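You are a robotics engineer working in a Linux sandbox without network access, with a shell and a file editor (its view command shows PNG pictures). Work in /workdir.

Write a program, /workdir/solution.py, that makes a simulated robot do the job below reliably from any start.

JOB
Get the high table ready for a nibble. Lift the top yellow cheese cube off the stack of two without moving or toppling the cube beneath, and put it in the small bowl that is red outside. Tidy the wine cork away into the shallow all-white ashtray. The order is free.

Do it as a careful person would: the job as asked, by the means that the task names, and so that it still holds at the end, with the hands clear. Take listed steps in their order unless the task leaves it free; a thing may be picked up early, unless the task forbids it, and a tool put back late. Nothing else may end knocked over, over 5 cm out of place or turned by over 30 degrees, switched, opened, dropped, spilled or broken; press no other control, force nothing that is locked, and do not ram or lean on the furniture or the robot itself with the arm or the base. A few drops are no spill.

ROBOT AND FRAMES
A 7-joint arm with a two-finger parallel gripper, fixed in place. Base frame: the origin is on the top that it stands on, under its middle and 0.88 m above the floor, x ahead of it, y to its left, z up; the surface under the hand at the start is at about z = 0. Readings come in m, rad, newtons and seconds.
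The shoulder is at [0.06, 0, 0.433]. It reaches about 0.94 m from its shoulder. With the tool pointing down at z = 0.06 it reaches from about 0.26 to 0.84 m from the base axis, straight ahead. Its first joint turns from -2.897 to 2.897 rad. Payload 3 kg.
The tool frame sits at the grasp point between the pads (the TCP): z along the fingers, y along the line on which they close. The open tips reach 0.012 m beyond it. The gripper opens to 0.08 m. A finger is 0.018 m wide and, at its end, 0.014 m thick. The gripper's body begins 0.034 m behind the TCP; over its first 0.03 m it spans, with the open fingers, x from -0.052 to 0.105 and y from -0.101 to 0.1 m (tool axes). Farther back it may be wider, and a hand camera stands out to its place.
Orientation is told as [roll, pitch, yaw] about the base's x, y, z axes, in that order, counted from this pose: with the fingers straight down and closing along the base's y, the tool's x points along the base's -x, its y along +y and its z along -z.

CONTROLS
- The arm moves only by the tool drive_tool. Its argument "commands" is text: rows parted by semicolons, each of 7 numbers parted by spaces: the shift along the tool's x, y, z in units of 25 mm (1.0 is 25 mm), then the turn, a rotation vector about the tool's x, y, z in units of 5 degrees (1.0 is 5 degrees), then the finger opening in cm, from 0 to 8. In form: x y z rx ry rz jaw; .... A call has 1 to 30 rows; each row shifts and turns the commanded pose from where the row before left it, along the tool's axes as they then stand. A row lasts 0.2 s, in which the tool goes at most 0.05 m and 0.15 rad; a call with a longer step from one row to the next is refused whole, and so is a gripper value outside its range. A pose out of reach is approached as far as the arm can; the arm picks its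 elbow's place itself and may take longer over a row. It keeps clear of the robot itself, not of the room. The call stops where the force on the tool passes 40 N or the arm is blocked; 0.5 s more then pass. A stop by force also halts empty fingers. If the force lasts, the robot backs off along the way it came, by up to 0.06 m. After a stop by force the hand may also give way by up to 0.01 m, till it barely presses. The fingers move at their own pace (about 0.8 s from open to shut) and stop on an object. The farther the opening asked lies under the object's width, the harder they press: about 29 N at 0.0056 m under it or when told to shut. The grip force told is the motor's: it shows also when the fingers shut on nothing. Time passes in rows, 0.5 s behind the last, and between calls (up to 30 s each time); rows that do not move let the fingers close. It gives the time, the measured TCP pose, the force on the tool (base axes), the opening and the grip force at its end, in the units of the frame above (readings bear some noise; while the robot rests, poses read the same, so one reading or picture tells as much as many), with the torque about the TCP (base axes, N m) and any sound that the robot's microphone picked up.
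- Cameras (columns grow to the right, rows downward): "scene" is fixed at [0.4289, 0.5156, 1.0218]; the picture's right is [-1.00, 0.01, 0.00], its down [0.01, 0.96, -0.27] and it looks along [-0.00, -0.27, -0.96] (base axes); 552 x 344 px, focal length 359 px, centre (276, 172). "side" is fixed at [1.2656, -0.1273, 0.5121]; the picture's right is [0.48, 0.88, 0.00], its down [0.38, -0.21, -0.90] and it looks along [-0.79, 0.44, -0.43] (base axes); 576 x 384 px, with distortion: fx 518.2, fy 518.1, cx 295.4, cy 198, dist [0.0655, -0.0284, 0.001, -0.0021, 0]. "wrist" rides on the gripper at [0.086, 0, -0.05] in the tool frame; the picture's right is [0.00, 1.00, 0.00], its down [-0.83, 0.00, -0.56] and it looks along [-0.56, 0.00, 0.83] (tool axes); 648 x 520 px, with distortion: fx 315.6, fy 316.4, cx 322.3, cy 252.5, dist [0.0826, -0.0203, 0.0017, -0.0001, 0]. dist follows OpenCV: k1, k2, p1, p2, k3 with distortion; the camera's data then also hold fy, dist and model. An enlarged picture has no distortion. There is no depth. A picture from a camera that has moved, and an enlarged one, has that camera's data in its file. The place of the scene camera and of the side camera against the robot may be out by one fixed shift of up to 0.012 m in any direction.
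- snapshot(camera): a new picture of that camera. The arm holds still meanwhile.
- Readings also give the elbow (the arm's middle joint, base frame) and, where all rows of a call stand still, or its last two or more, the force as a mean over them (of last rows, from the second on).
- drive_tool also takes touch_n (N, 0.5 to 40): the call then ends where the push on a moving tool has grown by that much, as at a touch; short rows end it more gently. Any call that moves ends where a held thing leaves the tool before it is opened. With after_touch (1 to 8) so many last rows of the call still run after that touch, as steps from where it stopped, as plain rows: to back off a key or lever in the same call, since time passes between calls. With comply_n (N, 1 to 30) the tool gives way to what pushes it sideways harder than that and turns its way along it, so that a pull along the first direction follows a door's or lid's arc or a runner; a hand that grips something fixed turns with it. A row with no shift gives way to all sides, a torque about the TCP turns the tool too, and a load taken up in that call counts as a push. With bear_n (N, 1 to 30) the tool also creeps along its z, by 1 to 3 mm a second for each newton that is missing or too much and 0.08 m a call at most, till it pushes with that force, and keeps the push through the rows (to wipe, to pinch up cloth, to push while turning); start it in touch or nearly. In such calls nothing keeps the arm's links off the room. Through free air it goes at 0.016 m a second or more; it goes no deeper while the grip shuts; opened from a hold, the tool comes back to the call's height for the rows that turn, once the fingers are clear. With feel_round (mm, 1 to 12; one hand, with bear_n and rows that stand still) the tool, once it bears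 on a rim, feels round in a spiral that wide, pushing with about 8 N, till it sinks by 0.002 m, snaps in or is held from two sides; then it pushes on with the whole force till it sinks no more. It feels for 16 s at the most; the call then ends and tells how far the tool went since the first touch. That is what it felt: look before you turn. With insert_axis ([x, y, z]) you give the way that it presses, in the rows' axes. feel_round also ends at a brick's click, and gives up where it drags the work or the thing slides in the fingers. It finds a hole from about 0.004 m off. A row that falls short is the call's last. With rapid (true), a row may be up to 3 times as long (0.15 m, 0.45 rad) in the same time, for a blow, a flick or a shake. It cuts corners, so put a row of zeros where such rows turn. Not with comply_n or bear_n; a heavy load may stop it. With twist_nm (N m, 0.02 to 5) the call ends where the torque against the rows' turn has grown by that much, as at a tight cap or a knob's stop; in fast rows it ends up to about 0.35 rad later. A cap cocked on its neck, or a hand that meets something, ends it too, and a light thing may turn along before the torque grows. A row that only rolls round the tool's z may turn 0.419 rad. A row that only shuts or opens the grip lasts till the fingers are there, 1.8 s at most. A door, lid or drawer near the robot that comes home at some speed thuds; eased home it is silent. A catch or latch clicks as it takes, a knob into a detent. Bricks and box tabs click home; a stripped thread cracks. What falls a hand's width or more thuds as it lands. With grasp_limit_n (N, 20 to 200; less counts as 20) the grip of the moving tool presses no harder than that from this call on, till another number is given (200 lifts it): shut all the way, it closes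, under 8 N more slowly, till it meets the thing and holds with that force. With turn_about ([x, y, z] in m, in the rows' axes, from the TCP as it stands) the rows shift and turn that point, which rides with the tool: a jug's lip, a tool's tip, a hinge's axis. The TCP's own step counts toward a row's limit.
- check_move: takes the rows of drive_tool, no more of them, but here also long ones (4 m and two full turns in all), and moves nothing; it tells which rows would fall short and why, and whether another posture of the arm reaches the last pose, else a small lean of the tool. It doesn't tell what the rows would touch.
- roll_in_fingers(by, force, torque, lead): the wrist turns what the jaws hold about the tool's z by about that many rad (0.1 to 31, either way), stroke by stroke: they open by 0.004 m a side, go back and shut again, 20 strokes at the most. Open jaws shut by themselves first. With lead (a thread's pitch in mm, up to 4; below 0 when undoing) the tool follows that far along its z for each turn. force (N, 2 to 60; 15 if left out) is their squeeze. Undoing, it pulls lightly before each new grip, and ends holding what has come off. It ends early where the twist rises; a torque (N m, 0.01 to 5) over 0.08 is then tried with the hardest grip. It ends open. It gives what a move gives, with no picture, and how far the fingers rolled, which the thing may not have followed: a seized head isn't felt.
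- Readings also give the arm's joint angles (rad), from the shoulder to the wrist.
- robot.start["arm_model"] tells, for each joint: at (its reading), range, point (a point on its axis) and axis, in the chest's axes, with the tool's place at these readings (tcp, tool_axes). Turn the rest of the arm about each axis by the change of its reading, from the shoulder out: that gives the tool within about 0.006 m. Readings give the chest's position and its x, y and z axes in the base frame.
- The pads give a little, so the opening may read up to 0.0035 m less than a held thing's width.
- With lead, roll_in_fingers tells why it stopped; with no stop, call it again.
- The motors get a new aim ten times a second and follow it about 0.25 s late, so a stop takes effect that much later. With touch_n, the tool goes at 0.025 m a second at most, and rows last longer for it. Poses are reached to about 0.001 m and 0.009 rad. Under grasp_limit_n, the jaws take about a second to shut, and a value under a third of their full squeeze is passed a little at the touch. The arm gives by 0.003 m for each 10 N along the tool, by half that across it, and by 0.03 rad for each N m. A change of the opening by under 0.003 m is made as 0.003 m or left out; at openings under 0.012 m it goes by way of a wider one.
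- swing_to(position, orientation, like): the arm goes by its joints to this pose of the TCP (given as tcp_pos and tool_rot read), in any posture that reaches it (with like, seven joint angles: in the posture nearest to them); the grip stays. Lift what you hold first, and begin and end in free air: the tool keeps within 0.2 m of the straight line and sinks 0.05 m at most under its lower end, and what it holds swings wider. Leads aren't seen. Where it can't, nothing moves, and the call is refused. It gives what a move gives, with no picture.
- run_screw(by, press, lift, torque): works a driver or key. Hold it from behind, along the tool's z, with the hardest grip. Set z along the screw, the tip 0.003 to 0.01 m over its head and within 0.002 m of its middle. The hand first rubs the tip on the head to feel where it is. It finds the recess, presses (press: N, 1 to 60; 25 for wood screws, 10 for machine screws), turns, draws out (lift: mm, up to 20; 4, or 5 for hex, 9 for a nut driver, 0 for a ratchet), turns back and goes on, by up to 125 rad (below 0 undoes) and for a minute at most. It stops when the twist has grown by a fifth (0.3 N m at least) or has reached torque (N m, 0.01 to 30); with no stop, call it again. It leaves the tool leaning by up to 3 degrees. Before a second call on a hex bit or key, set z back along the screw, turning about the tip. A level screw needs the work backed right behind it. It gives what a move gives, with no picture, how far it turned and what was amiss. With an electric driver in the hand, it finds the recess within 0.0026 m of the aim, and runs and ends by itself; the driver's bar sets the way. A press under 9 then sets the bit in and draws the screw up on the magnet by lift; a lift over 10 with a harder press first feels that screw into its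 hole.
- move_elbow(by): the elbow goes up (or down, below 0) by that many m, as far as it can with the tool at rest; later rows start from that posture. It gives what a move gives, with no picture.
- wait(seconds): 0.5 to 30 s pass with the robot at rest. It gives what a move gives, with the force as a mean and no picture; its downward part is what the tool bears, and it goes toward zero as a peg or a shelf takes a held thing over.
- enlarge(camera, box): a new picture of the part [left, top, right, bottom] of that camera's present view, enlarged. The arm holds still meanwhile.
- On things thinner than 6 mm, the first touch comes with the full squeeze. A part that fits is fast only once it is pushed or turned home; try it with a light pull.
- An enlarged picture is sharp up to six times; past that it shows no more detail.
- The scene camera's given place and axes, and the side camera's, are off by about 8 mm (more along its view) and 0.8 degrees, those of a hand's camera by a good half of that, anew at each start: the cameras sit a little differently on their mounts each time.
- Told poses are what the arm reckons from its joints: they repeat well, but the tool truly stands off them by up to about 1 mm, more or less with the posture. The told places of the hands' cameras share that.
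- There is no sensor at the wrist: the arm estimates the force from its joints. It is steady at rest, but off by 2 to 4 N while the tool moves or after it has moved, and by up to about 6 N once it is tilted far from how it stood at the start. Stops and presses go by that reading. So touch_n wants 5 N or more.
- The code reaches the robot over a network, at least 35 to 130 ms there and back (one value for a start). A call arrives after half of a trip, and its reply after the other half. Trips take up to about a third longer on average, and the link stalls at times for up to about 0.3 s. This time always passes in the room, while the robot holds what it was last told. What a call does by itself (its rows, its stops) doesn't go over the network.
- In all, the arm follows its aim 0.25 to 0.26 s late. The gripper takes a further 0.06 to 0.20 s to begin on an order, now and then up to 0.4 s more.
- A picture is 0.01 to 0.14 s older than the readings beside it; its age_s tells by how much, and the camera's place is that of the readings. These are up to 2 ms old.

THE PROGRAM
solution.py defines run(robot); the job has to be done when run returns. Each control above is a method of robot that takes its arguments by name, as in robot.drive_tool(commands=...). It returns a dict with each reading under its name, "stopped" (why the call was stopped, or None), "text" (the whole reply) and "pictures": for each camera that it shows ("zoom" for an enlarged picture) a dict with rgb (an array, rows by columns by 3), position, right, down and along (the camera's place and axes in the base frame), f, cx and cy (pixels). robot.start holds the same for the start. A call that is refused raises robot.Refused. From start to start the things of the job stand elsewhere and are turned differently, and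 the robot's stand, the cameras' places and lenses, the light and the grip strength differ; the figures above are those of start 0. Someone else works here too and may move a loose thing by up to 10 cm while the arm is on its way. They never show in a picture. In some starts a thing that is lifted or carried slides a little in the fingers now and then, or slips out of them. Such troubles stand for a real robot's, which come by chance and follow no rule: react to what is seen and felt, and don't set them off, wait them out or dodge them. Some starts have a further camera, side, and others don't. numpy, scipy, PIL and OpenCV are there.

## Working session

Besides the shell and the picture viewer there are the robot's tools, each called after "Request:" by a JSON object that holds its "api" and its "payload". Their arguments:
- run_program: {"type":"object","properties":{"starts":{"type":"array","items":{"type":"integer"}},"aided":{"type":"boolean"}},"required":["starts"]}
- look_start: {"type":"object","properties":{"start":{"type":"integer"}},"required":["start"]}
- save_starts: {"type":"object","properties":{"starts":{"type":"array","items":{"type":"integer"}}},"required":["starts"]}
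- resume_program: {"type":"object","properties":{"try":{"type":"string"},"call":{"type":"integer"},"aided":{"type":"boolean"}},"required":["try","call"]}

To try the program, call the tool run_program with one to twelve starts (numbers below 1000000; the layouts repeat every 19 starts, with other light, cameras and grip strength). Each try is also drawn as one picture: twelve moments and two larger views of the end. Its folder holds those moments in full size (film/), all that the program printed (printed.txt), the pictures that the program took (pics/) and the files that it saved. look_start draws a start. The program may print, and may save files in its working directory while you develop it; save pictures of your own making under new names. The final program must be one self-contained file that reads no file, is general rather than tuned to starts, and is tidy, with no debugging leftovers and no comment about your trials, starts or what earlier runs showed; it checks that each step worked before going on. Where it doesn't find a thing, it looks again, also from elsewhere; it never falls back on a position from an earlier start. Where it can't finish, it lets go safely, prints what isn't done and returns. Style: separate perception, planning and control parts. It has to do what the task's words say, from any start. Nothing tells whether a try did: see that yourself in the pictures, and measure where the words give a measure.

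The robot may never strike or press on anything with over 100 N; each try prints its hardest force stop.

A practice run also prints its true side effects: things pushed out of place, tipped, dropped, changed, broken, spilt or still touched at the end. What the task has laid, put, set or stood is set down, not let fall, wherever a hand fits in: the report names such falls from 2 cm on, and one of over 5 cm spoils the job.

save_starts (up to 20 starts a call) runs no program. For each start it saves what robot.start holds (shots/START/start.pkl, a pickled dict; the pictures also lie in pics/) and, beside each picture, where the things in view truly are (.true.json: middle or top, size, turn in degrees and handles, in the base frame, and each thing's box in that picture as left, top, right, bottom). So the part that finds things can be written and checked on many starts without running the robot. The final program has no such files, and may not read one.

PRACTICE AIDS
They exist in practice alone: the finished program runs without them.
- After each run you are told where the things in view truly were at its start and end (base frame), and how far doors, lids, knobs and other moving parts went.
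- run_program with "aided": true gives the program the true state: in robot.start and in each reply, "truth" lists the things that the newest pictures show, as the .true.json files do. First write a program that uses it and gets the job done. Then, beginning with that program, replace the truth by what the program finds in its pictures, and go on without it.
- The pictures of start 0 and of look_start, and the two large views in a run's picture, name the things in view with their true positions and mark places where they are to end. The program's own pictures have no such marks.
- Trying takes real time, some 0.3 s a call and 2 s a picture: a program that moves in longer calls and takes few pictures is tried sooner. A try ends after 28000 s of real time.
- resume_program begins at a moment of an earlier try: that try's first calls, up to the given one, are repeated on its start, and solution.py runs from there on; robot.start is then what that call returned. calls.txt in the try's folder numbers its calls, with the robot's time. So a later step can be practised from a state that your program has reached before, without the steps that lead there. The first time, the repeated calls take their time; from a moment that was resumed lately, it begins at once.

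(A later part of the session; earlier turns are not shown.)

```bash
cd /workdir && sh build.sh && wc -l final.py && cat build.sh fault.sh && sed -n 1,420p final.py
```

```text
1143 final.py
cd /workdir
python - <<'P'
import glob
parts=[open(f).read().strip('\n') for f in sorted(glob.glob('src/*.py'))]
text='\n\n\n'.join(parts)+'\n'
open('final.py','w').write(text)
open('lib.py','w').write(text+'''

def tool_frame(reading):
    roll, pitch, yaw = reading["tool_rot"]
    return Pose(np.array(reading["tcp_pos"], float), yaw, -pitch, roll).frame
''')
open('debug_solution.py','w').write(text+'\n\n'+open('debug_tail.py').read())
P
cd /workdir; sh build.sh; (cat debug_solution.py; echo; echo "SEED, SLIP_PHASES, MOVE_PHASES = $1"; cat fault_tail.py) > solution.py
"""Put the top cheese cube into the red bowl and the wine cork into the white ashtray.

The file has five parts: models of the things and of the hand, perception, planning, control,
and the job itself. Lengths are in metres and angles in radians, in the base frame unless noted.
"""
from copy import copy
from dataclasses import dataclass, replace
from functools import cache, cached_property
from itertools import islice, pairwise, product

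import cv2
import numpy as np
from scipy.spatial.transform import Rotation

# ======================================================================================
# Models
# ======================================================================================

TOOL_DOWN = np.diag([-1.0, 1.0, -1.0])
UP = np.array([0.0, 0.0, 1.0])
SHOULDER = np.array([0.06, 0.0, 0.433])
WIDEST_AZIMUTH = 1.8


def about_z(angle):
    cos, sin = np.cos(angle), np.sin(angle)
    return np.array([[cos, -sin, 0.0], [sin, cos, 0.0], [0.0, 0.0, 1.0]])


def wrap(angle, period=2 * np.pi):
    return (angle + period / 2) % period - period / 2


def level_distance(one, other):
    return float(np.hypot(*(one[:2] - other[:2])))


def polar(point):
    """A point's level distance from the shoulder, and its azimuth."""
    x, y = point[:2] - SHOULDER[:2]
    return np.hypot(x, y), np.arctan2(y, x)


def from_polar(radius, azimuth, z):
    return np.array([SHOULDER[0] + radius * np.cos(azimuth), SHOULDER[1] + radius * np.sin(azimuth), z])


def circle(radius, height, count=36):
    angles = np.linspace(0, 2 * np.pi, count, endpoint=False)
    return np.c_[radius * np.cos(angles), radius * np.sin(angles), np.full(count, height)]


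def box_corners(xs, ys, zs):
    return np.array(list(product(xs, ys, zs)))


def box_distance(points, low, high):
    """Signed distance of points from an axis-aligned box."""
    excess = np.maximum(np.asarray(low) - points, points - np.asarray(high))
    return np.linalg.norm(np.maximum(excess, 0), axis=-1) + np.minimum(excess.max(axis=-1), 0)


class Piece:
    """A small convex thing; its origin is the middle of its underside, its length lies along x.

    It looks the same after a turn by symmetry, and the fingertips take it to grip_depth below its top.
    """

    def __init__(self, kind, corners, symmetry, grip_depth):
        self.kind, self.corners, self.symmetry, self.grip_depth = kind, corners, symmetry, grip_depth
        self.length, self.width, self.height = np.ptp(corners, axis=0)

    def distance(self, points):
        return box_distance(points, self.corners.min(axis=0), self.corners.max(axis=0))


class Dish:
    """A round open vessel; its origin is the middle of its underside."""

    symmetry = None

    def __init__(self, kind, foot_radius, radius, wall, height, floor):
        self.kind, self.foot_radius, self.radius = kind, foot_radius, radius
        self.width, self.wall, self.height, self.floor = 2 * radius, wall, height, floor
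        self.corners = np.r_[circle(foot_radius, 0.001), circle(radius, height - 0.001)]
        self.mouth = circle(radius - wall, height - 0.0005, 72)

    def distance(self, points):
        """Signed distance of points from the wall."""
        radius, z = np.hypot(points[..., 0], points[..., 1]), points[..., 2]
        outside = np.interp(z, [0, self.height], [self.foot_radius, self.radius])
        return box_distance(np.stack([radius - outside, z], axis=-1), [-self.wall, -1.0], [0.0, self.height])


def block_corners(side, height, bevel=0.0009):
    half = side / 2
    insets = bevel * (1 - np.eye(3))
    return np.concatenate([box_corners([x - half, half - x], [y - half, half - y], [z, height - z])
                           for x, y, z in insets])


def cork_corners(lying, radius=0.0103, length=0.042):
    corners = np.r_[circle(radius, 0.0, 16), circle(radius, length, 16)]
    return corners[:, [2, 1, 0]] + [-length / 2, 0.0, radius] if lying else corners


CUBE = Piece("cheese", block_corners(0.026, 0.024), np.pi / 2, grip_depth=0.014)
STACK = Piece("cheese", block_corners(0.026, 0.048), np.pi / 2, grip_depth=0.014)
LYING_CORK = Piece("cork", cork_corners(lying=True), np.pi, grip_depth=0.018)
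STANDING_CORK = Piece("cork", cork_corners(lying=False), None, grip_depth=0.022)
PIECES = {"cheese": (STACK, CUBE), "cork": (LYING_CORK, STANDING_CORK)}
BOWL = Dish("bowl", foot_radius=0.035, radius=0.0415, wall=0.0038, height=0.0422, floor=0.005)
ASHTRAY = Dish("ashtray", foot_radius=0.0512, radius=0.0545, wall=0.008, height=0.0285, floor=0.0085)


@dataclass(frozen=True, eq=False)
class Thing:
    """A shape at a place; quality tells how well it matched a picture, doubt how far off it may be."""

    shape: object
    place: np.ndarray
    yaw: float = 0.0
    quality: float = 0.0
    doubt: float = 0.0

    @property
    def top(self):
        return self.place[2] + self.shape.height

    def to_base(self, points):
        return points @ about_z(self.yaw).T + self.place

    def corners(self):
        return self.to_base(self.shape.corners)

    def distance(self, points):
        return self.shape.distance((points - self.place) @ about_z(self.yaw))

    def apart(self, other):
        return level_distance(self.place, other.place)

    def agrees_with(self, other):
        return self.shape is other.shape and np.linalg.norm(self.place - other.place) < 0.005

    def holds(self, piece):
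        """Whether a piece rests on the floor of this dish, wholly within its wall."""
        farthest = np.linalg.norm((piece.corners() - self.place)[:, :2], axis=1).max()
        return piece.place[2] == self.shape.floor and farthest < self.shape.radius - self.shape.wall + 0.003

    def props(self, piece):
        """Whether a piece lies on the rim of this dish."""
        return piece.place[2] == self.shape.height and -0.022 < self.apart(piece) - self.shape.radius < 0.003


# The hand, in the tool frame. A finger's sections: z, half its width, its inner and outer side.
TIP = 0.012
FINGER = np.array([[TIP, 0.009, 0.0, 0.0145],
                   [-0.008, 0.009, 0.0, 0.0145],
                   [-0.025, 0.0105, 0.012, 0.0263],
                   [-0.034, 0.0105, 0.012, 0.0263]])
WIDE_OPEN = 0.08
MIDDLE_TWIST, TWIST_RANGE = 0.8, 2.6


def finger_section(z, opening, side):
    half, inner, outer = (np.interp(-z, -FINGER[:, 0], column) for column in FINGER[:, 1:].T)
    return box_corners([-half, 0.0, half], side * (opening / 2 + np.array([inner, outer])), [z])


@dataclass(frozen=True, eq=False)
class Frame:
    """A rigid frame: where its origin is, and its axes as the columns of a matrix."""

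    origin: np.ndarray
    axes: np.ndarray

    def outward(self, points):
        return points @ self.axes.T + self.origin

    def inward(self, points):
        return (points - self.origin) @ self.axes

    def nudged(self, change):
        """This frame shifted by change[:3] and turned by change[3:], both in its own axes."""
        return Frame(self.outward(change[:3]), self.axes @ Rotation.from_rotvec(change[3:]).as_matrix())


@dataclass(frozen=True, eq=False)
class Pose:
    """A pose of the hand. With a positive lean the fingers slant towards the heading given by yaw."""

    position: np.ndarray
    yaw: float
    lean: float = 0.0
    roll: float = 0.0

    @cached_property
    def frame(self):
        turn = Rotation.from_euler("xyz", [self.roll, -self.lean, self.yaw])
        return Frame(self.position, turn.as_matrix() @ TOOL_DOWN)

    @property
    def twist(self):
        """The heading counted from straight away from the shoulder, within the last joint's range."""
        return wrap(self.yaw - polar(self.position)[1] - MIDDLE_TWIST) + MIDDLE_TWIST

    def at_height(self, z):
        return replace(self, position=np.r_[self.position[:2], z])


@dataclass(frozen=True, eq=False)
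class Hold:
    """A piece in the fingers: as it stood when it was taken, and the pose that took it."""

    piece: Thing
    grasp: Pose

    @cached_property
    def corners(self):
        """Its corners in the tool frame, once the fingers have centred it."""
        corners = self.grasp.frame.inward(self.piece.corners())
        return corners - [0.0, corners[:, 1].mean(), 0.0]

    @property
    def width(self):
        return round(float(np.ptp(self.corners[:, 1])), 3)


# ======================================================================================
# Perception
# ======================================================================================

class View:
    """A picture with its camera, its colours in Lab, and a mask of what the hand leaves free."""

    def __init__(self, picture, mount_error=np.zeros(6)):
        axes = np.column_stack([picture["right"], picture["down"], picture["along"]])
        self.camera = Frame(np.array(picture["position"], float), axes).nudged(mount_error)
        self.focal = np.array([picture["f"], picture.get("fy", picture["f"])])
        self.centre = np.array([picture["cx"], picture["cy"]])
        self.lens = np.array(picture.get("dist", np.zeros(5)), float)
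        rgb = cv2.GaussianBlur(np.asarray(picture["rgb"], np.float32) / 255, (0, 0), 0.7)
        self.lab = cv2.cvtColor(rgb, cv2.COLOR_RGB2Lab)
        self.free = np.ones(self.lab.shape[:2], np.uint8)

    def project(self, points, camera=None):
        local = (camera or self.camera).inward(points)
        x, y = np.moveaxis(local[..., :2] / np.maximum(local[..., 2:], 1e-3), -1, 0)
        k1, k2, p1, p2, k3 = self.lens
        r2 = np.minimum(x * x + y * y, 2.2)
        gain = 1 + r2 * (k1 + r2 * (k2 + r2 * k3))
        xy = np.clip(x * y, -1.1, 1.1)
        bent = np.stack([x * gain + 2 * p1 * xy + p2 * (r2 + 2 * np.minimum(x * x, r2)),
                         y * gain + 2 * p2 * xy + p1 * (r2 + 2 * np.minimum(y * y, r2))], axis=-1)
        return np.clip(bent * self.focal + self.centre, -5000, 5000)

    def shows(self, points):
        """Whether each point lies in the part of the picture that the hand leaves free."""
        column, row = np.moveaxis(np.round(self.project(points)).astype(int), -1, 0)
        rows, columns = self.free.shape
        inside = (row >= 0) & (row < rows) & (column >= 0) & (column < columns)
        return inside & (self.free[row % rows, column % columns] > 0)

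    def pixel_size(self, point):
        """The length that one pixel spans at a point."""
        return max(self.camera.inward(point)[2], 0.02) / self.focal[0]

    def shift_to_height(self, point, z):
        """The point at height z on the same line of sight."""
        eye = self.camera.origin
        return eye + (point - eye) * (z - eye[2]) / (point[2] - eye[2])

    def silhouette(self, points, grow=0):
        mask = np.zeros_like(self.free)
        hull = cv2.convexHull(np.round(self.project(points) * 16).astype(np.int32))
        cv2.fillConvexPoly(mask, hull, 1, shift=4)
        if grow:
            cv2.polylines(mask, [hull], True, int(grow > 0), thickness=2 * abs(grow), shift=4)
        return mask

    def through(self, points):
        """This view, cut down to what shows through an opening."""
        part = copy(self)
        part.free = self.free & self.silhouette(points, grow=-1)
        return part

    def hide(self, points, grow):
        self.free[self.silhouette(points, grow) > 0] = 0

    def hide_fingers(self, tool, opening):
        for side, k in product((-1, 1), range(len(FINGER) - 1)):
            part = np.concatenate([finger_section(z, opening, side) for z in FINGER[k:k + 2, 0]])
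            self.hide(tool.outward(part), grow=5)


def sample(image, pixels):
    """Bilinear samples of an image at a two-dimensional array of pixel positions."""
    return cv2.remap(image, pixels.astype(np.float32), None, cv2.INTER_LINEAR, borderMode=cv2.BORDER_REPLICATE)


def nearest_edges(feature, pixels, normals, reach):
    """Offset and height of the best step along each normal.

    In a feature of one channel only falling steps count; in one of several, any change does.
    """
    offsets = np.arange(-reach - 2.0, reach + 2.01, 0.5)
    profiles = sample(feature, pixels[:, None] + normals[:, None] * offsets[:, None])
    steps = profiles[:, :-6] - profiles[:, 6:]
    steps = np.linalg.norm(steps, axis=2) if steps.ndim == 3 else steps
    offsets = offsets[3:-3]
    best = 1 + np.argmax((steps * (1 - 0.3 * (offsets / reach) ** 2))[:, 1:-1], axis=1)
    before, peak, after = (steps[np.arange(len(best)), best + k] for k in (-1, 0, 1))
    shift = np.clip(0.5 * (after - before) / np.maximum(2 * peak - before - after, 1e-6), -1, 1)
    return offsets[best] + 0.5 * shift, peak


def edge_support(feature, pixels, normals, reach, contrast):
    """The share of a contour that lies on an edge which stands out from what is just beyond it."""
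    if len(pixels) < 8:
        return 0.0
    on, beyond = (nearest_edges(feature, pixels + gap * normals, normals, reach)[1] for gap in (0, 2 * reach + 4))
    return float(np.clip((on - np.maximum(beyond, 0)) / contrast, 0, 1).mean())


def align(feature, contour, project, start, spread, reaches, contrast):
    """Fit parameters so that a model's contour lies on the edges of a feature image.

    contour(parameters) gives model points and their outward normals in the picture, and
    project(points, parameters) their pixels. spread is each parameter's likely error.
    """
    parameters = np.array(start, float)
    for reach in reaches:
        points, normals = contour(parameters)
        if len(points) < 8:
            break
        pixels = project(points, parameters)
        offsets, steps = nearest_edges(feature, pixels, normals, reach)
        slopes = np.column_stack([((project(points, parameters + delta) - pixels) * normals).sum(axis=1)
                                  for delta in np.diag(spread) / 100]) * 100
        trust = np.clip(steps / contrast, 0, 1) ** 2
        change = np.zeros(len(parameters))
        for scale in reach * np.array([1.0, 0.5, 0.3, 0.3]):
            weighted = slopes.T * trust / (1 + ((offsets - slopes @ change) / scale) ** 2) ** 2
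            change = np.linalg.solve(weighted @ slopes + np.eye(len(change)),
                                     weighted @ offsets - (parameters - start) / spread)
        parameters += change * spread
    return parameters


def normals_of(view, points, tangents, inside, camera=None):
    """Unit normals in the picture of a contour, pointing away from a point inside it."""
    pixels = view.project(points, camera)
    along = view.project(points + 0.01 * tangents, camera) - pixels
    normals = along[:, ::-1] * [1, -1] / np.maximum(np.linalg.norm(along, axis=1, keepdims=True), 1e-9)
    return normals * np.sign((normals * (pixels - view.project(inside, camera))).sum(axis=1, keepdims=True))


# ---- The wrist camera's true mounting, from where the dark finger pads show in its picture

# Edges of the pad on the +y finger of a shut hand, each from one end to the other (tool frame).
PAD_EDGES = np.array([[[0.009, 0.0085, 0.0075], [0.009, 0.0085, -0.004]],
                      [[0.007, 0.0079, -0.0054], [-0.007, 0.0079, -0.0054]],
                      [[0.009, 0.002, 0.0091], [0.009, 0.008, 0.0091]],
                      [[-0.00875, 0.002, -0.0054], [-0.00875, 0.007, -0.0054]]])
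PAD_MIDDLE = np.array([0.005, 0.005, 0.0])
MOUNT_SPREAD = np.array([0.004] * 3 + [0.005] * 3)


def measure_mount_error(picture, tool, opening):
    """The shift and turn of the wrist camera from its told place, and how well the pads matched."""
    view = View(picture)
    share = np.linspace(0, 1, 12)[:, None]
    edge_points = np.concatenate([a + share * (b - a) for a, b in PAD_EDGES])
    edge_tangents = np.repeat(PAD_EDGES[:, 1] - PAD_EDGES[:, 0], len(share), axis=0)

    def on_both_fingers(local):
        local = np.broadcast_to(local, edge_points.shape) + [0, opening / 2, 0]
        return tool.outward(np.r_[local, local * [1, -1, 1]])

    points = on_both_fingers(edge_points)
    tangents = on_both_fingers(edge_points + edge_tangents) - points
    normals = normals_of(view, points, tangents, on_both_fingers(PAD_MIDDLE))
    darkness = -view.lab[..., 0]

    def project(model_points, error):
        return view.project(model_points, view.camera.nudged(error))

    shifts = box_corners(*[np.arange(-0.012, 0.0121, step) for step in (0.0008, 0.0008, 0.002)])
    pixels = view.project(points - (shifts @ view.camera.axes.T)[:, None])
    steps = sample(darkness, pixels - 3 * normals) - sample(darkness, pixels + 3 * normals)
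    start = np.r_[shifts[np.argmax(np.clip(steps, -8, 25).sum(axis=1))], 0, 0, 0]
    error = align(darkness, lambda _: (points, normals), project, start, MOUNT_SPREAD, (5, 3, 2, 2), 8.0)
    return error, edge_support(darkness, project(points, error), normals, 2, 8.0)


# ---- Fitting a shape to a picture

# Per kind: the mix of L, a and b that sets it off from the table, and that mix's usual contrast.
TINTS = {"cheese": (np.float32([0.0, -1.5, 1.0]), 22.0),
         "cork": (np.float32([-0.25, 1.5, 1.0]), 14.0),
         "bowl": (np.float32([0.0, 1.0, 0.0]), 20.0)}
WHITE_ON_TABLE = (np.float32([1.0, 2.0, 2.0]), 6.0)


def tint(lab, kind):
    return lab @ TINTS[kind][0]


def surroundings(view, thing, near=0.003, far=0.018):
    """The colours in a band round a thing's silhouette."""
    size = view.pixel_size(thing.place)
    inner, outer = (view.silhouette(thing.corners(), int(np.ceil(margin / size))) for margin in (near, far))
    return view.lab[(outer > inner) & (view.free > 0)]


def edge_feature(view, guess):
    """An image in which the outline of the guessed thing shows as a step, and that step's usual size."""
    kind = guess.shape.kind
    if kind == "ashtray":
        return view.lab * WHITE_ON_TABLE[0], WHITE_ON_TABLE[1]
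```

```bash
cd /workdir && sed -n 420,800p final.py
```

```text
        return view.lab * WHITE_ON_TABLE[0], WHITE_ON_TABLE[1]
    if kind == "bowl":
        return tint(view.lab, kind), TINTS[kind][1]
    around = surroundings(view, guess, 0.008, 0.025)
    ground = np.median(around, axis=0) if len(around) else view.lab[0, 0]
    level = (tint(view.lab, kind) - tint(ground, kind)) / TINTS[kind][1]
    if kind == "cheese":
        glare = np.clip((view.lab[..., 0] - max(ground[0] + 8, 92)) / 6, 0, 1)
        return np.clip(np.maximum(level, glare), 0, 1.3), 1.0
    blemish = 1 + 2 * round(0.003 / view.pixel_size(guess.place))
    disc = cv2.getStructuringElement(cv2.MORPH_ELLIPSE, (blemish, blemish))
    return cv2.morphologyEx(np.clip(level, 0, 1), cv2.MORPH_CLOSE, disc), 0.8


def contour_of(view, thing, count=72):
    """Visible points of a thing's outline (own frame), their normals in the picture, and their share."""
    corners = thing.shape.corners
    pixels = view.project(thing.to_base(corners)).astype(np.float32)
    loop = cv2.convexHull(pixels, returnPoints=False)[:, 0]
    loop = np.r_[loop, loop[0]]
    way = np.r_[0, np.cumsum(np.linalg.norm(np.diff(pixels[loop], axis=0), axis=1) + 1e-6)]
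    stops = (np.arange(count) + 0.5) / count * way[-1]
    side = np.searchsorted(way, stops) - 1
    tangents = corners[loop[side + 1]] - corners[loop[side]]
    points = corners[loop[side]] + tangents * ((stops - way[side]) / np.diff(way)[side])[:, None]
    middle = thing.place + UP * thing.shape.height / 2
    normals = normals_of(view, thing.to_base(points), tangents @ about_z(thing.yaw).T, middle[None])
    if isinstance(thing.shape, Dish):
        mouth = thing.shape.mouth
        inward = -normals_of(view, thing.to_base(mouth), np.cross(UP, mouth) @ about_z(thing.yaw).T,
                             (thing.place + UP * thing.shape.height)[None])
        points, normals = np.r_[points, mouth], np.r_[normals, inward]
    shown = view.shows(thing.to_base(points))
    return points[shown], normals[shown], float(shown.mean())


def rough_pose(view, guess, feature, contrast, scope):
    """The pose of a piece near a guess whose outline best parts its tint from the surroundings."""
    symmetry = guess.shape.symmetry
    yaws = np.arange(0, symmetry, np.pi / 12) if symmetry else [0.0]
    shifts = box_corners(*[np.linspace(-scope, scope, 13)] * 2, [0.0])
    depth = max(1.5, 0.002 / view.pixel_size(guess.place))
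    best, best_score = guess, -np.inf
    for yaw in yaws:
        turned = replace(guess, yaw=yaw)
        points, normals, _ = contour_of(view, turned, 48)
        if len(points) < 8:
            continue
        pixels = view.project(turned.to_base(points) + shifts[:, None])
        steps = sample(feature, pixels - depth * normals) - sample(feature, pixels + depth * normals)
        scores = np.clip(steps / contrast, -1, 1).mean(axis=1)
        if scores.max() > best_score:
            best, best_score = replace(turned, place=guess.place + shifts[scores.argmax()]), scores.max()
    return best


def ramp(value, none, full):
    return float(np.clip((value - none) / (full - none), 0, 1))


def colour_match(view, thing):
    """From 0 to 1: how far the colours in and around a thing's silhouette are those of its kind."""
    kind = thing.shape.kind
    inner, outer = view.lab[(view.silhouette(thing.corners()) & view.free) > 0], surroundings(view, thing)
    if min(len(inner), len(outer)) < 15:
        return 0.0
    colour, ground = np.median(inner, axis=0), np.median(outer, axis=0)
    inner, outer = inner - ground, outer - ground
    clutter = np.percentile(np.linalg.norm(outer * [0.35, 1, 1], axis=1), 70)
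    on_table = thing.place[2] == 0
    setting = (0.4 + 0.6 * ramp(clutter, 14, 6)) * ramp(ground[0], 18, 30) if on_table else 1.0
    redness = np.percentile(tint(inner, "bowl"), 92)
    if kind == "bowl":
        return setting * ramp(redness, 2.5, 10)
    lighter, redder, yellower = colour - ground
    if kind == "ashtray":
        return setting * ramp(redness, 7, 3.5) * ramp(lighter, -25, -10) * ramp(yellower, 3, 0)
    filled, spilt = (np.clip(tint(part, kind) / (0.6 * TINTS[kind][1]), 0, 1).mean() for part in (inner, outer))
    match = setting * ramp(filled - spilt, 0, 0.7)
    if kind == "cheese":
        return match * ramp(colour[0], 25, 42)
    return match * ramp(redness, 25, 15) * ramp(redder, 0, 2) * ramp(colour[2], 3, 8) * ramp(lighter, -40, -28)


def fit(view, guess, scope=0.012):
    """The thing of the guessed shape and height that best matches the picture near the guess."""
    feature, contrast = edge_feature(view, guess)
    if isinstance(guess.shape, Piece):
        guess = rough_pose(view, guess, feature, contrast, scope)

    def posed(parameters):
        return replace(guess, place=np.r_[parameters[:2], guess.place[2]], yaw=parameters[2])

    size = view.pixel_size(guess.place)
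    reaches = [max(2, round(length / size)) for length in (0.004, 0.0025, 0.0015, 0.001)]
    spread = np.array([0.01, 0.01, 0.3 if guess.shape.symmetry else 1e-6])
    parameters = align(feature, lambda p: contour_of(view, posed(p))[:2],
                       lambda points, p: view.project(posed(p).to_base(points)),
                       np.r_[guess.place[:2], guess.yaw], spread, reaches, 0.4 * contrast)
    thing = posed(parameters)
    points, normals, shown = contour_of(view, thing)
    support = edge_support(feature, view.project(thing.to_base(points)), normals, reaches[-2], 0.4 * contrast)
    distance = np.linalg.norm(thing.place - view.camera.origin)
    return replace(thing, quality=support * ramp(shown, 0, 0.55) * colour_match(view, thing),
                   doubt=0.03 * distance ** 2)


# ---- Searching a whole picture

LEAST_QUALITY = 0.45


class Overhead:
    """A picture redrawn as seen from straight above, on the level of the ashtray's rim."""

    CELL = 0.002
    LEVEL = ASHTRAY.height

    def __init__(self, view):
        self.view = view
        coarse = box_corners(*[np.arange(-1.1, 1.1, 0.02)] * 2, [self.LEVEL])
        shown = coarse[self.shows(coarse)]
        low, high = (shown.min(axis=0), shown.max(axis=0)) if len(shown) else (np.zeros(3), np.zeros(3))
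        xs, ys = np.meshgrid(*(np.arange(a - 0.06, b + 0.06, self.CELL) for a, b in zip(low[:2], high[:2])))
        self.points = np.dstack([xs, ys, np.full_like(xs, self.LEVEL)])
        self.valid = self.shows(self.points)
        self.lab = sample(view.lab, view.project(self.points))
        self.relative = (self.lab - self.ground()) * self.valid[..., None]

    def shows(self, points):
        radius = np.hypot(points[..., 0], points[..., 1])
        sight = self.view.camera.origin - points
        steep = sight[..., 2] > 0.3 * np.linalg.norm(sight, axis=-1)
        return self.view.shows(points) & steep & (radius > 0.15) & (radius < 1.08)

    def ground(self):
        """The table's own colour at each cell: the median over a wide patch."""
        patchy, valid = self.lab[::4, ::4].copy(), self.valid[::4, ::4]
        patchy[~valid] = np.median(patchy[valid], axis=0) if valid.any() else 0
        gain, bias = np.float32([2.5, 3, 3]), np.float32([0, 128, 128])
        smooth = cv2.medianBlur(np.clip(patchy * gain + bias + 0.5, 0, 255).astype(np.uint8), 21)
        return cv2.resize((smooth - bias) / gain, self.lab.shape[1::-1])

    def peaks(self, response, least, count=5):
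        tops = (response == cv2.dilate(response, np.ones((15, 15)))) & (response > least)
        return self.points[tops][np.argsort(-response[tops])[:count]]

    def blobs(self, kind):
        """Middles of small patches with the tint of a kind."""
        level = np.clip(tint(self.relative, kind) / TINTS[kind][1], 0, 1)
        level[tint(self.relative, "bowl") > 0.8 * TINTS["bowl"][1]] = 0
        fine, wide = (cv2.GaussianBlur(level, (0, 0), sigma / self.CELL) for sigma in (0.007, 0.022))
        return self.peaks(fine - 1.3 * wide, 0.15, count=7)

    def rings(self, dish):
        """Middles of circular edges of the size of a dish's rim."""
        lab = cv2.GaussianBlur(self.lab * WHITE_ON_TABLE[0], (0, 0), 0.6)
        gx, gy = (cv2.Sobel(lab, cv2.CV_32F, dx, 1 - dx) / 8 for dx in (1, 0))
        weight = cv2.erode(self.valid.astype(np.float32), np.ones((3, 3))) / ((gx ** 2 + gy ** 2).sum(axis=2) + 1.5)
        eye = self.view.camera.origin[2]
        scale = (eye - self.LEVEL) / max(eye - dish.height, 0.02) / self.CELL
        span = int(dish.radius * scale) + 4
        dy, dx = np.mgrid[-span:span + 1, -span:span + 1].astype(np.float32)
        band = sum(np.exp(-(np.hypot(dx, dy) - radius * scale) ** 2)
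                   for radius in (dish.radius, dish.radius - dish.wall))
        band, twice = band / band.sum(), 2 * np.arctan2(dy, dx)
        response = sum(cv2.filter2D(part.sum(axis=2) * weight, -1, kernel, borderType=cv2.BORDER_CONSTANT)
                       for part, kernel in ((gx ** 2 - gy ** 2, band * np.cos(twice)),
                                            (2 * gx * gy, band * np.sin(twice))))
        return self.peaks(response, 0.15, count=3)


def is_plausible(thing):
    radius, azimuth = polar(thing.place)
    return thing.quality >= LEAST_QUALITY and 0.18 < radius < 1.0 and abs(azimuth) < WIDEST_AZIMUTH


def distinct(view, things):
    """The plausible things, best first, without those that a better one covers in the picture."""
    kept, covered = [], np.zeros(view.free.shape, bool)
    for thing in sorted(filter(is_plausible, things), key=lambda thing: -thing.quality):
        area = view.silhouette(thing.corners()) > 0
        if area.any() and covered[area].mean() < 0.4:
            kept.append(thing)
            covered |= area
    return kept


def inventory(view, expected=()):
    """All that a view shows, best first. The expected things are also tried where they were."""
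    overhead = Overhead(view)
    expected = [thing for thing in expected if view.shows(thing.corners()).any()]

    def guess(shape, spot, level, share):
        """A thing that stands at a level and shows at a spot with that share of its height."""
        return Thing(shape, np.r_[view.shift_to_height(spot, level + share * shape.height)[:2], level])

    def pieces_at(level, window, can_rest, dish=None):
        guesses = [guess(shape, spot, level, 0.6) for kind in PIECES for spot in blobs[kind] for shape in PIECES[kind]]
        guesses += [thing for thing in expected if isinstance(thing.shape, Piece) and thing.place[2] == level]
        if dish:
            guesses = [thing for thing in guesses if thing.shape is not STACK and thing.apart(dish) < 0.06]
        return list(filter(can_rest, (fit(window, thing) for thing in guesses)))

    def beside_dishes(piece):
        return piece.place[2] == 0 and all(piece.apart(dish) > dish.shape.foot_radius + 0.4 * piece.shape.width
                                           for dish in dishes)

    guesses = [guess(shape, spot, 0.0, 1.0) for shape in (BOWL, ASHTRAY) for spot in overhead.rings(shape)]
    guesses += [thing for thing in expected if isinstance(thing.shape, Dish)]
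    dishes = distinct(view, [fit(view, thing) for thing in guesses])
    dishes = list({dish.shape: dish for dish in reversed(dishes)}.values())

    blobs = {kind: overhead.blobs(kind) for kind in PIECES}
    pieces = pieces_at(0.0, view, beside_dishes)
    for dish in dishes:
        pieces += pieces_at(dish.shape.floor, view.through(dish.to_base(dish.shape.mouth)), dish.holds, dish)
        for piece in pieces_at(dish.shape.height, view, dish.props, dish):
            # A piece is seldom on a rim: that reading counts for less till a second picture agrees.
            odds = 1.25 if any(piece.agrees_with(thing) for thing in expected) else 0.75
            pieces.append(replace(piece, quality=odds * piece.quality))
    return sorted(dishes + distinct(view, pieces), key=lambda thing: -thing.quality)


# ======================================================================================
# Planning
# ======================================================================================

HOVER = 0.09            # TCP height at which the hand and its load pass over everything
LOOKOUT = 0.17          # TCP height for a close look at one thing
LEANS = np.arange(0.0, 0.61, 0.05)
MOST_GRASP_LEAN = 0.3
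GRASP_ROOMS = (0.007, 0.004, 0.002, 0.0)
RELEASE_ROOM = 0.0035
RELEASE_PLAY = 0.004
ARM_LENGTH, WRIST_BEHIND, WRIST_ASIDE = 0.7194, 0.207, 0.088
STAND = ([-0.4, -0.19, -1.0], [0.17, 0.23, 0.105])
HAND_BODY = np.r_[box_corners([-0.019, 0.0, 0.019], np.linspace(-0.101, 0.101, 21), [-0.034]),
                  box_corners(np.linspace(0.03, 0.105, 6), [-0.025, 0.0, 0.025], [-0.034]),
                  box_corners([-0.052], [-0.04, 0.0, 0.04], [-0.055])]


def spare_reach(pose):
    """How much farther the arm could stretch at this pose."""
    shoulder = pose.frame.inward(SHOULDER)
    return ARM_LENGTH - np.hypot(shoulder[2] + WRIST_BEHIND, np.hypot(*shoulder[:2]) - WRIST_ASIDE)


def lean_to_reach(dish):
    """The least lean with which the hand gets into a dish with ease."""
    inside, outwards = dish.place + UP * 0.03, polar(dish.place)[1]
    return next((lean for lean in LEANS if spare_reach(Pose(inside, outwards, lean)) > 0.008), LEANS[-1])


@cache
def hand_points(opening):
    sections = [finger_section(z, opening, side) for z in np.linspace(TIP, FINGER[-1, 0], 24) for side in (-1, 1)]
    return np.concatenate([HAND_BODY, *sections])


def clearance(pose, opening, obstacles, load=np.zeros((0, 3))):
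    """The least distance of the hand and its load from anything, on the way straight down to a pose."""
    points = pose.frame.outward(np.r_[hand_points(opening), load])
    above_table = points[:len(HAND_BODY), 2].min()
    points = points + np.arange(0, HOVER - pose.position[2], 0.01)[:, None, None] * UP
    return min(above_table, box_distance(points, *STAND).min(), *(thing.distance(points).min() for thing in obstacles))


def viewpoint(place, twist=0.0):
    """A pose from which the wrist camera looks down on a place."""
    radius, azimuth = polar(place)
    height = LOOKOUT + np.clip(radius - 0.8, 0.0, 0.05)
    return Pose(from_polar(np.clip(radius - 0.01, 0.3, 0.785), azimuth, height), azimuth + twist)


def survey_poses(azimuth):
    """High poses on both sides of an azimuth, which also move the arm out of the scene camera's way."""
    headings = [azimuth + turn for turn in (0.0, 0.6, -0.6, -1.2, 1.2, -1.8) if abs(azimuth + turn) < WIDEST_AZIMUTH]
    return [Pose(from_polar(0.42, heading, 0.33), heading) for heading in headings]


def best_opening(hold, obstacles):
    """The room round the fingers on their way down to a grasp, and the opening that leaves the most."""
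    best = (-np.inf, None)
    for play in (0.012, 0.008, 0.005, 0.003):
        if play > best[0]:
            opening = round(hold.width + 2 * play, 3)
            best = max(best, (min(play, clearance(hold.grasp, opening, obstacles)), opening))
    return best


def grasps(piece, wanted_lean, obstacles):
    """Poses and openings for taking a piece: those with much room first, and of these the simplest.

    The hand leans only about the line on which the fingers close, and as it will have to at the
    dish, so that the pads lie flat on the piece and the piece arrives level.
    """
    shape, choices = piece.shape, []
    yaws = piece.yaw + np.arange(0, 2 * np.pi - 0.01, np.pi / 2 if shape.symmetry else np.pi / 4)
    for yaw, lean, share in product(yaws, LEANS[LEANS < 0.46], (0.0, 0.2, -0.2, 0.35, -0.35)):
        heading = about_z(yaw)[:, 0]
        shift = share * np.ptp(piece.corners() @ heading)
        tips_below_tcp = TIP * np.cos(lean) + FINGER[0, 1] * np.sin(lean)
        z = piece.top - shape.grip_depth + tips_below_tcp
        pose = Pose(piece.place + shift * heading, yaw, lean).at_height(z)
        if abs(pose.twist - MIDDLE_TWIST) < TWIST_RANGE and spare_reach(pose) > 0.002:
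            choices.append((abs(pose.twist) + 3 * abs(lean - wanted_lean) + 10 * abs(share), Hold(piece, pose)))
    choices = [hold for _, hold in sorted(choices, key=lambda choice: choice[0])]
    room_of = cache(lambda hold: best_opening(hold, obstacles))
    for most, least in pairwise((np.inf, *GRASP_ROOMS)):
        for hold in choices:
            room, opening = room_of(hold)
            if least <= room < most:
                yield hold.grasp, opening


def releases(hold, dish, obstacles):
    """Poses for setting a held piece down in a dish: as low, as level and as central as the hand fits."""
    radius, azimuth = polar(dish.place)
    opening = hold.width + RELEASE_PLAY

    def cost(choice):
        twist, lean, shift, gap = choice
        return abs(twist) / 0.15 + abs(lean - hold.grasp.lean) / 0.07 + abs(shift) / 0.005 + gap / 0.003

    choices = product((0.0, 0.5, -0.5, 1.0, -1.0), LEANS, (0.0, 0.003, -0.003, 0.006, -0.006, -0.012, -0.018),
                      np.arange(0, 0.0151, 0.0015))
    for twist, lean, shift, gap in sorted(choices, key=cost):
        turned = Pose(np.zeros(3), azimuth + twist, lean)
        corners = turned.frame.outward(hold.corners)
        underside = np.r_[corners[:, :2].mean(axis=0), corners[:, 2].min()]
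        pose = replace(turned, position=from_polar(radius + shift, azimuth, dish.shape.floor + gap) - underside)
        if spare_reach(pose) > 0.003 and clearance(pose, opening, obstacles, hold.corners) >= RELEASE_ROOM:
            yield pose


def sweep(start, goal, step, bulge=0.0):
    """Poses at most a step apart that ease from start to goal, round the shoulder and bent aside by bulge."""
    first, last = (np.array([*polar(pose.position), pose.position[2], pose.twist, pose.lean, pose.roll])
                   for pose in (start, goal))
    change = last - first
    length = np.linalg.norm(change[:3] * [1, max(first[0], last[0]), 1]) + np.pi * abs(bulge)
    turn = abs(change[1] + change[3]) + abs(change[4]) + abs(change[5])
    aside = np.cross(UP, goal.position - start.position)
    aside *= bulge / max(np.linalg.norm(aside), 1e-6)
    times = np.linspace(0, 1, 2 + int(1.5 * max(length / step, turn / 0.14)))[1:]
    poses = []
    for share in times ** 2 * (3 - 2 * times):
        radius, azimuth, z, twist, lean, roll = first + share * change
        poses.append(Pose(from_polar(radius, azimuth, z) + np.sin(np.pi * share) * aside, azimuth + twist, lean, roll))
    return poses


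def bulge_round(start, goal, things):
    """The least bend of a way that keeps a load from passing right over other things."""
    def merit(bulge):
        way = sweep(start, goal, 0.03, bulge)
        if bulge and any(spare_reach(pose) < 0 or polar(pose.position)[0] < 0.3 for pose in way):
            return -np.inf
        gaps = [level_distance(pose.position, thing.place) - thing.shape.width / 2 for pose in way for thing in things]
        return min([0.035, *gaps]) - 0.05 * abs(bulge)

    return max((0.0, 0.04, -0.04, 0.08, -0.08), key=merit)


# ======================================================================================
# Control
# ======================================================================================

FAST, CAREFUL, SLOW = 0.045, 0.03, 0.008    # the longest step of a row
ROWS_PER_CALL = 30
GRIP_FORCE, TOUCH_FORCE = 20, 8


class Setback(Exception):
    """A step did not work."""


class Slip(Setback):
    """The piece has left the fingers."""
```

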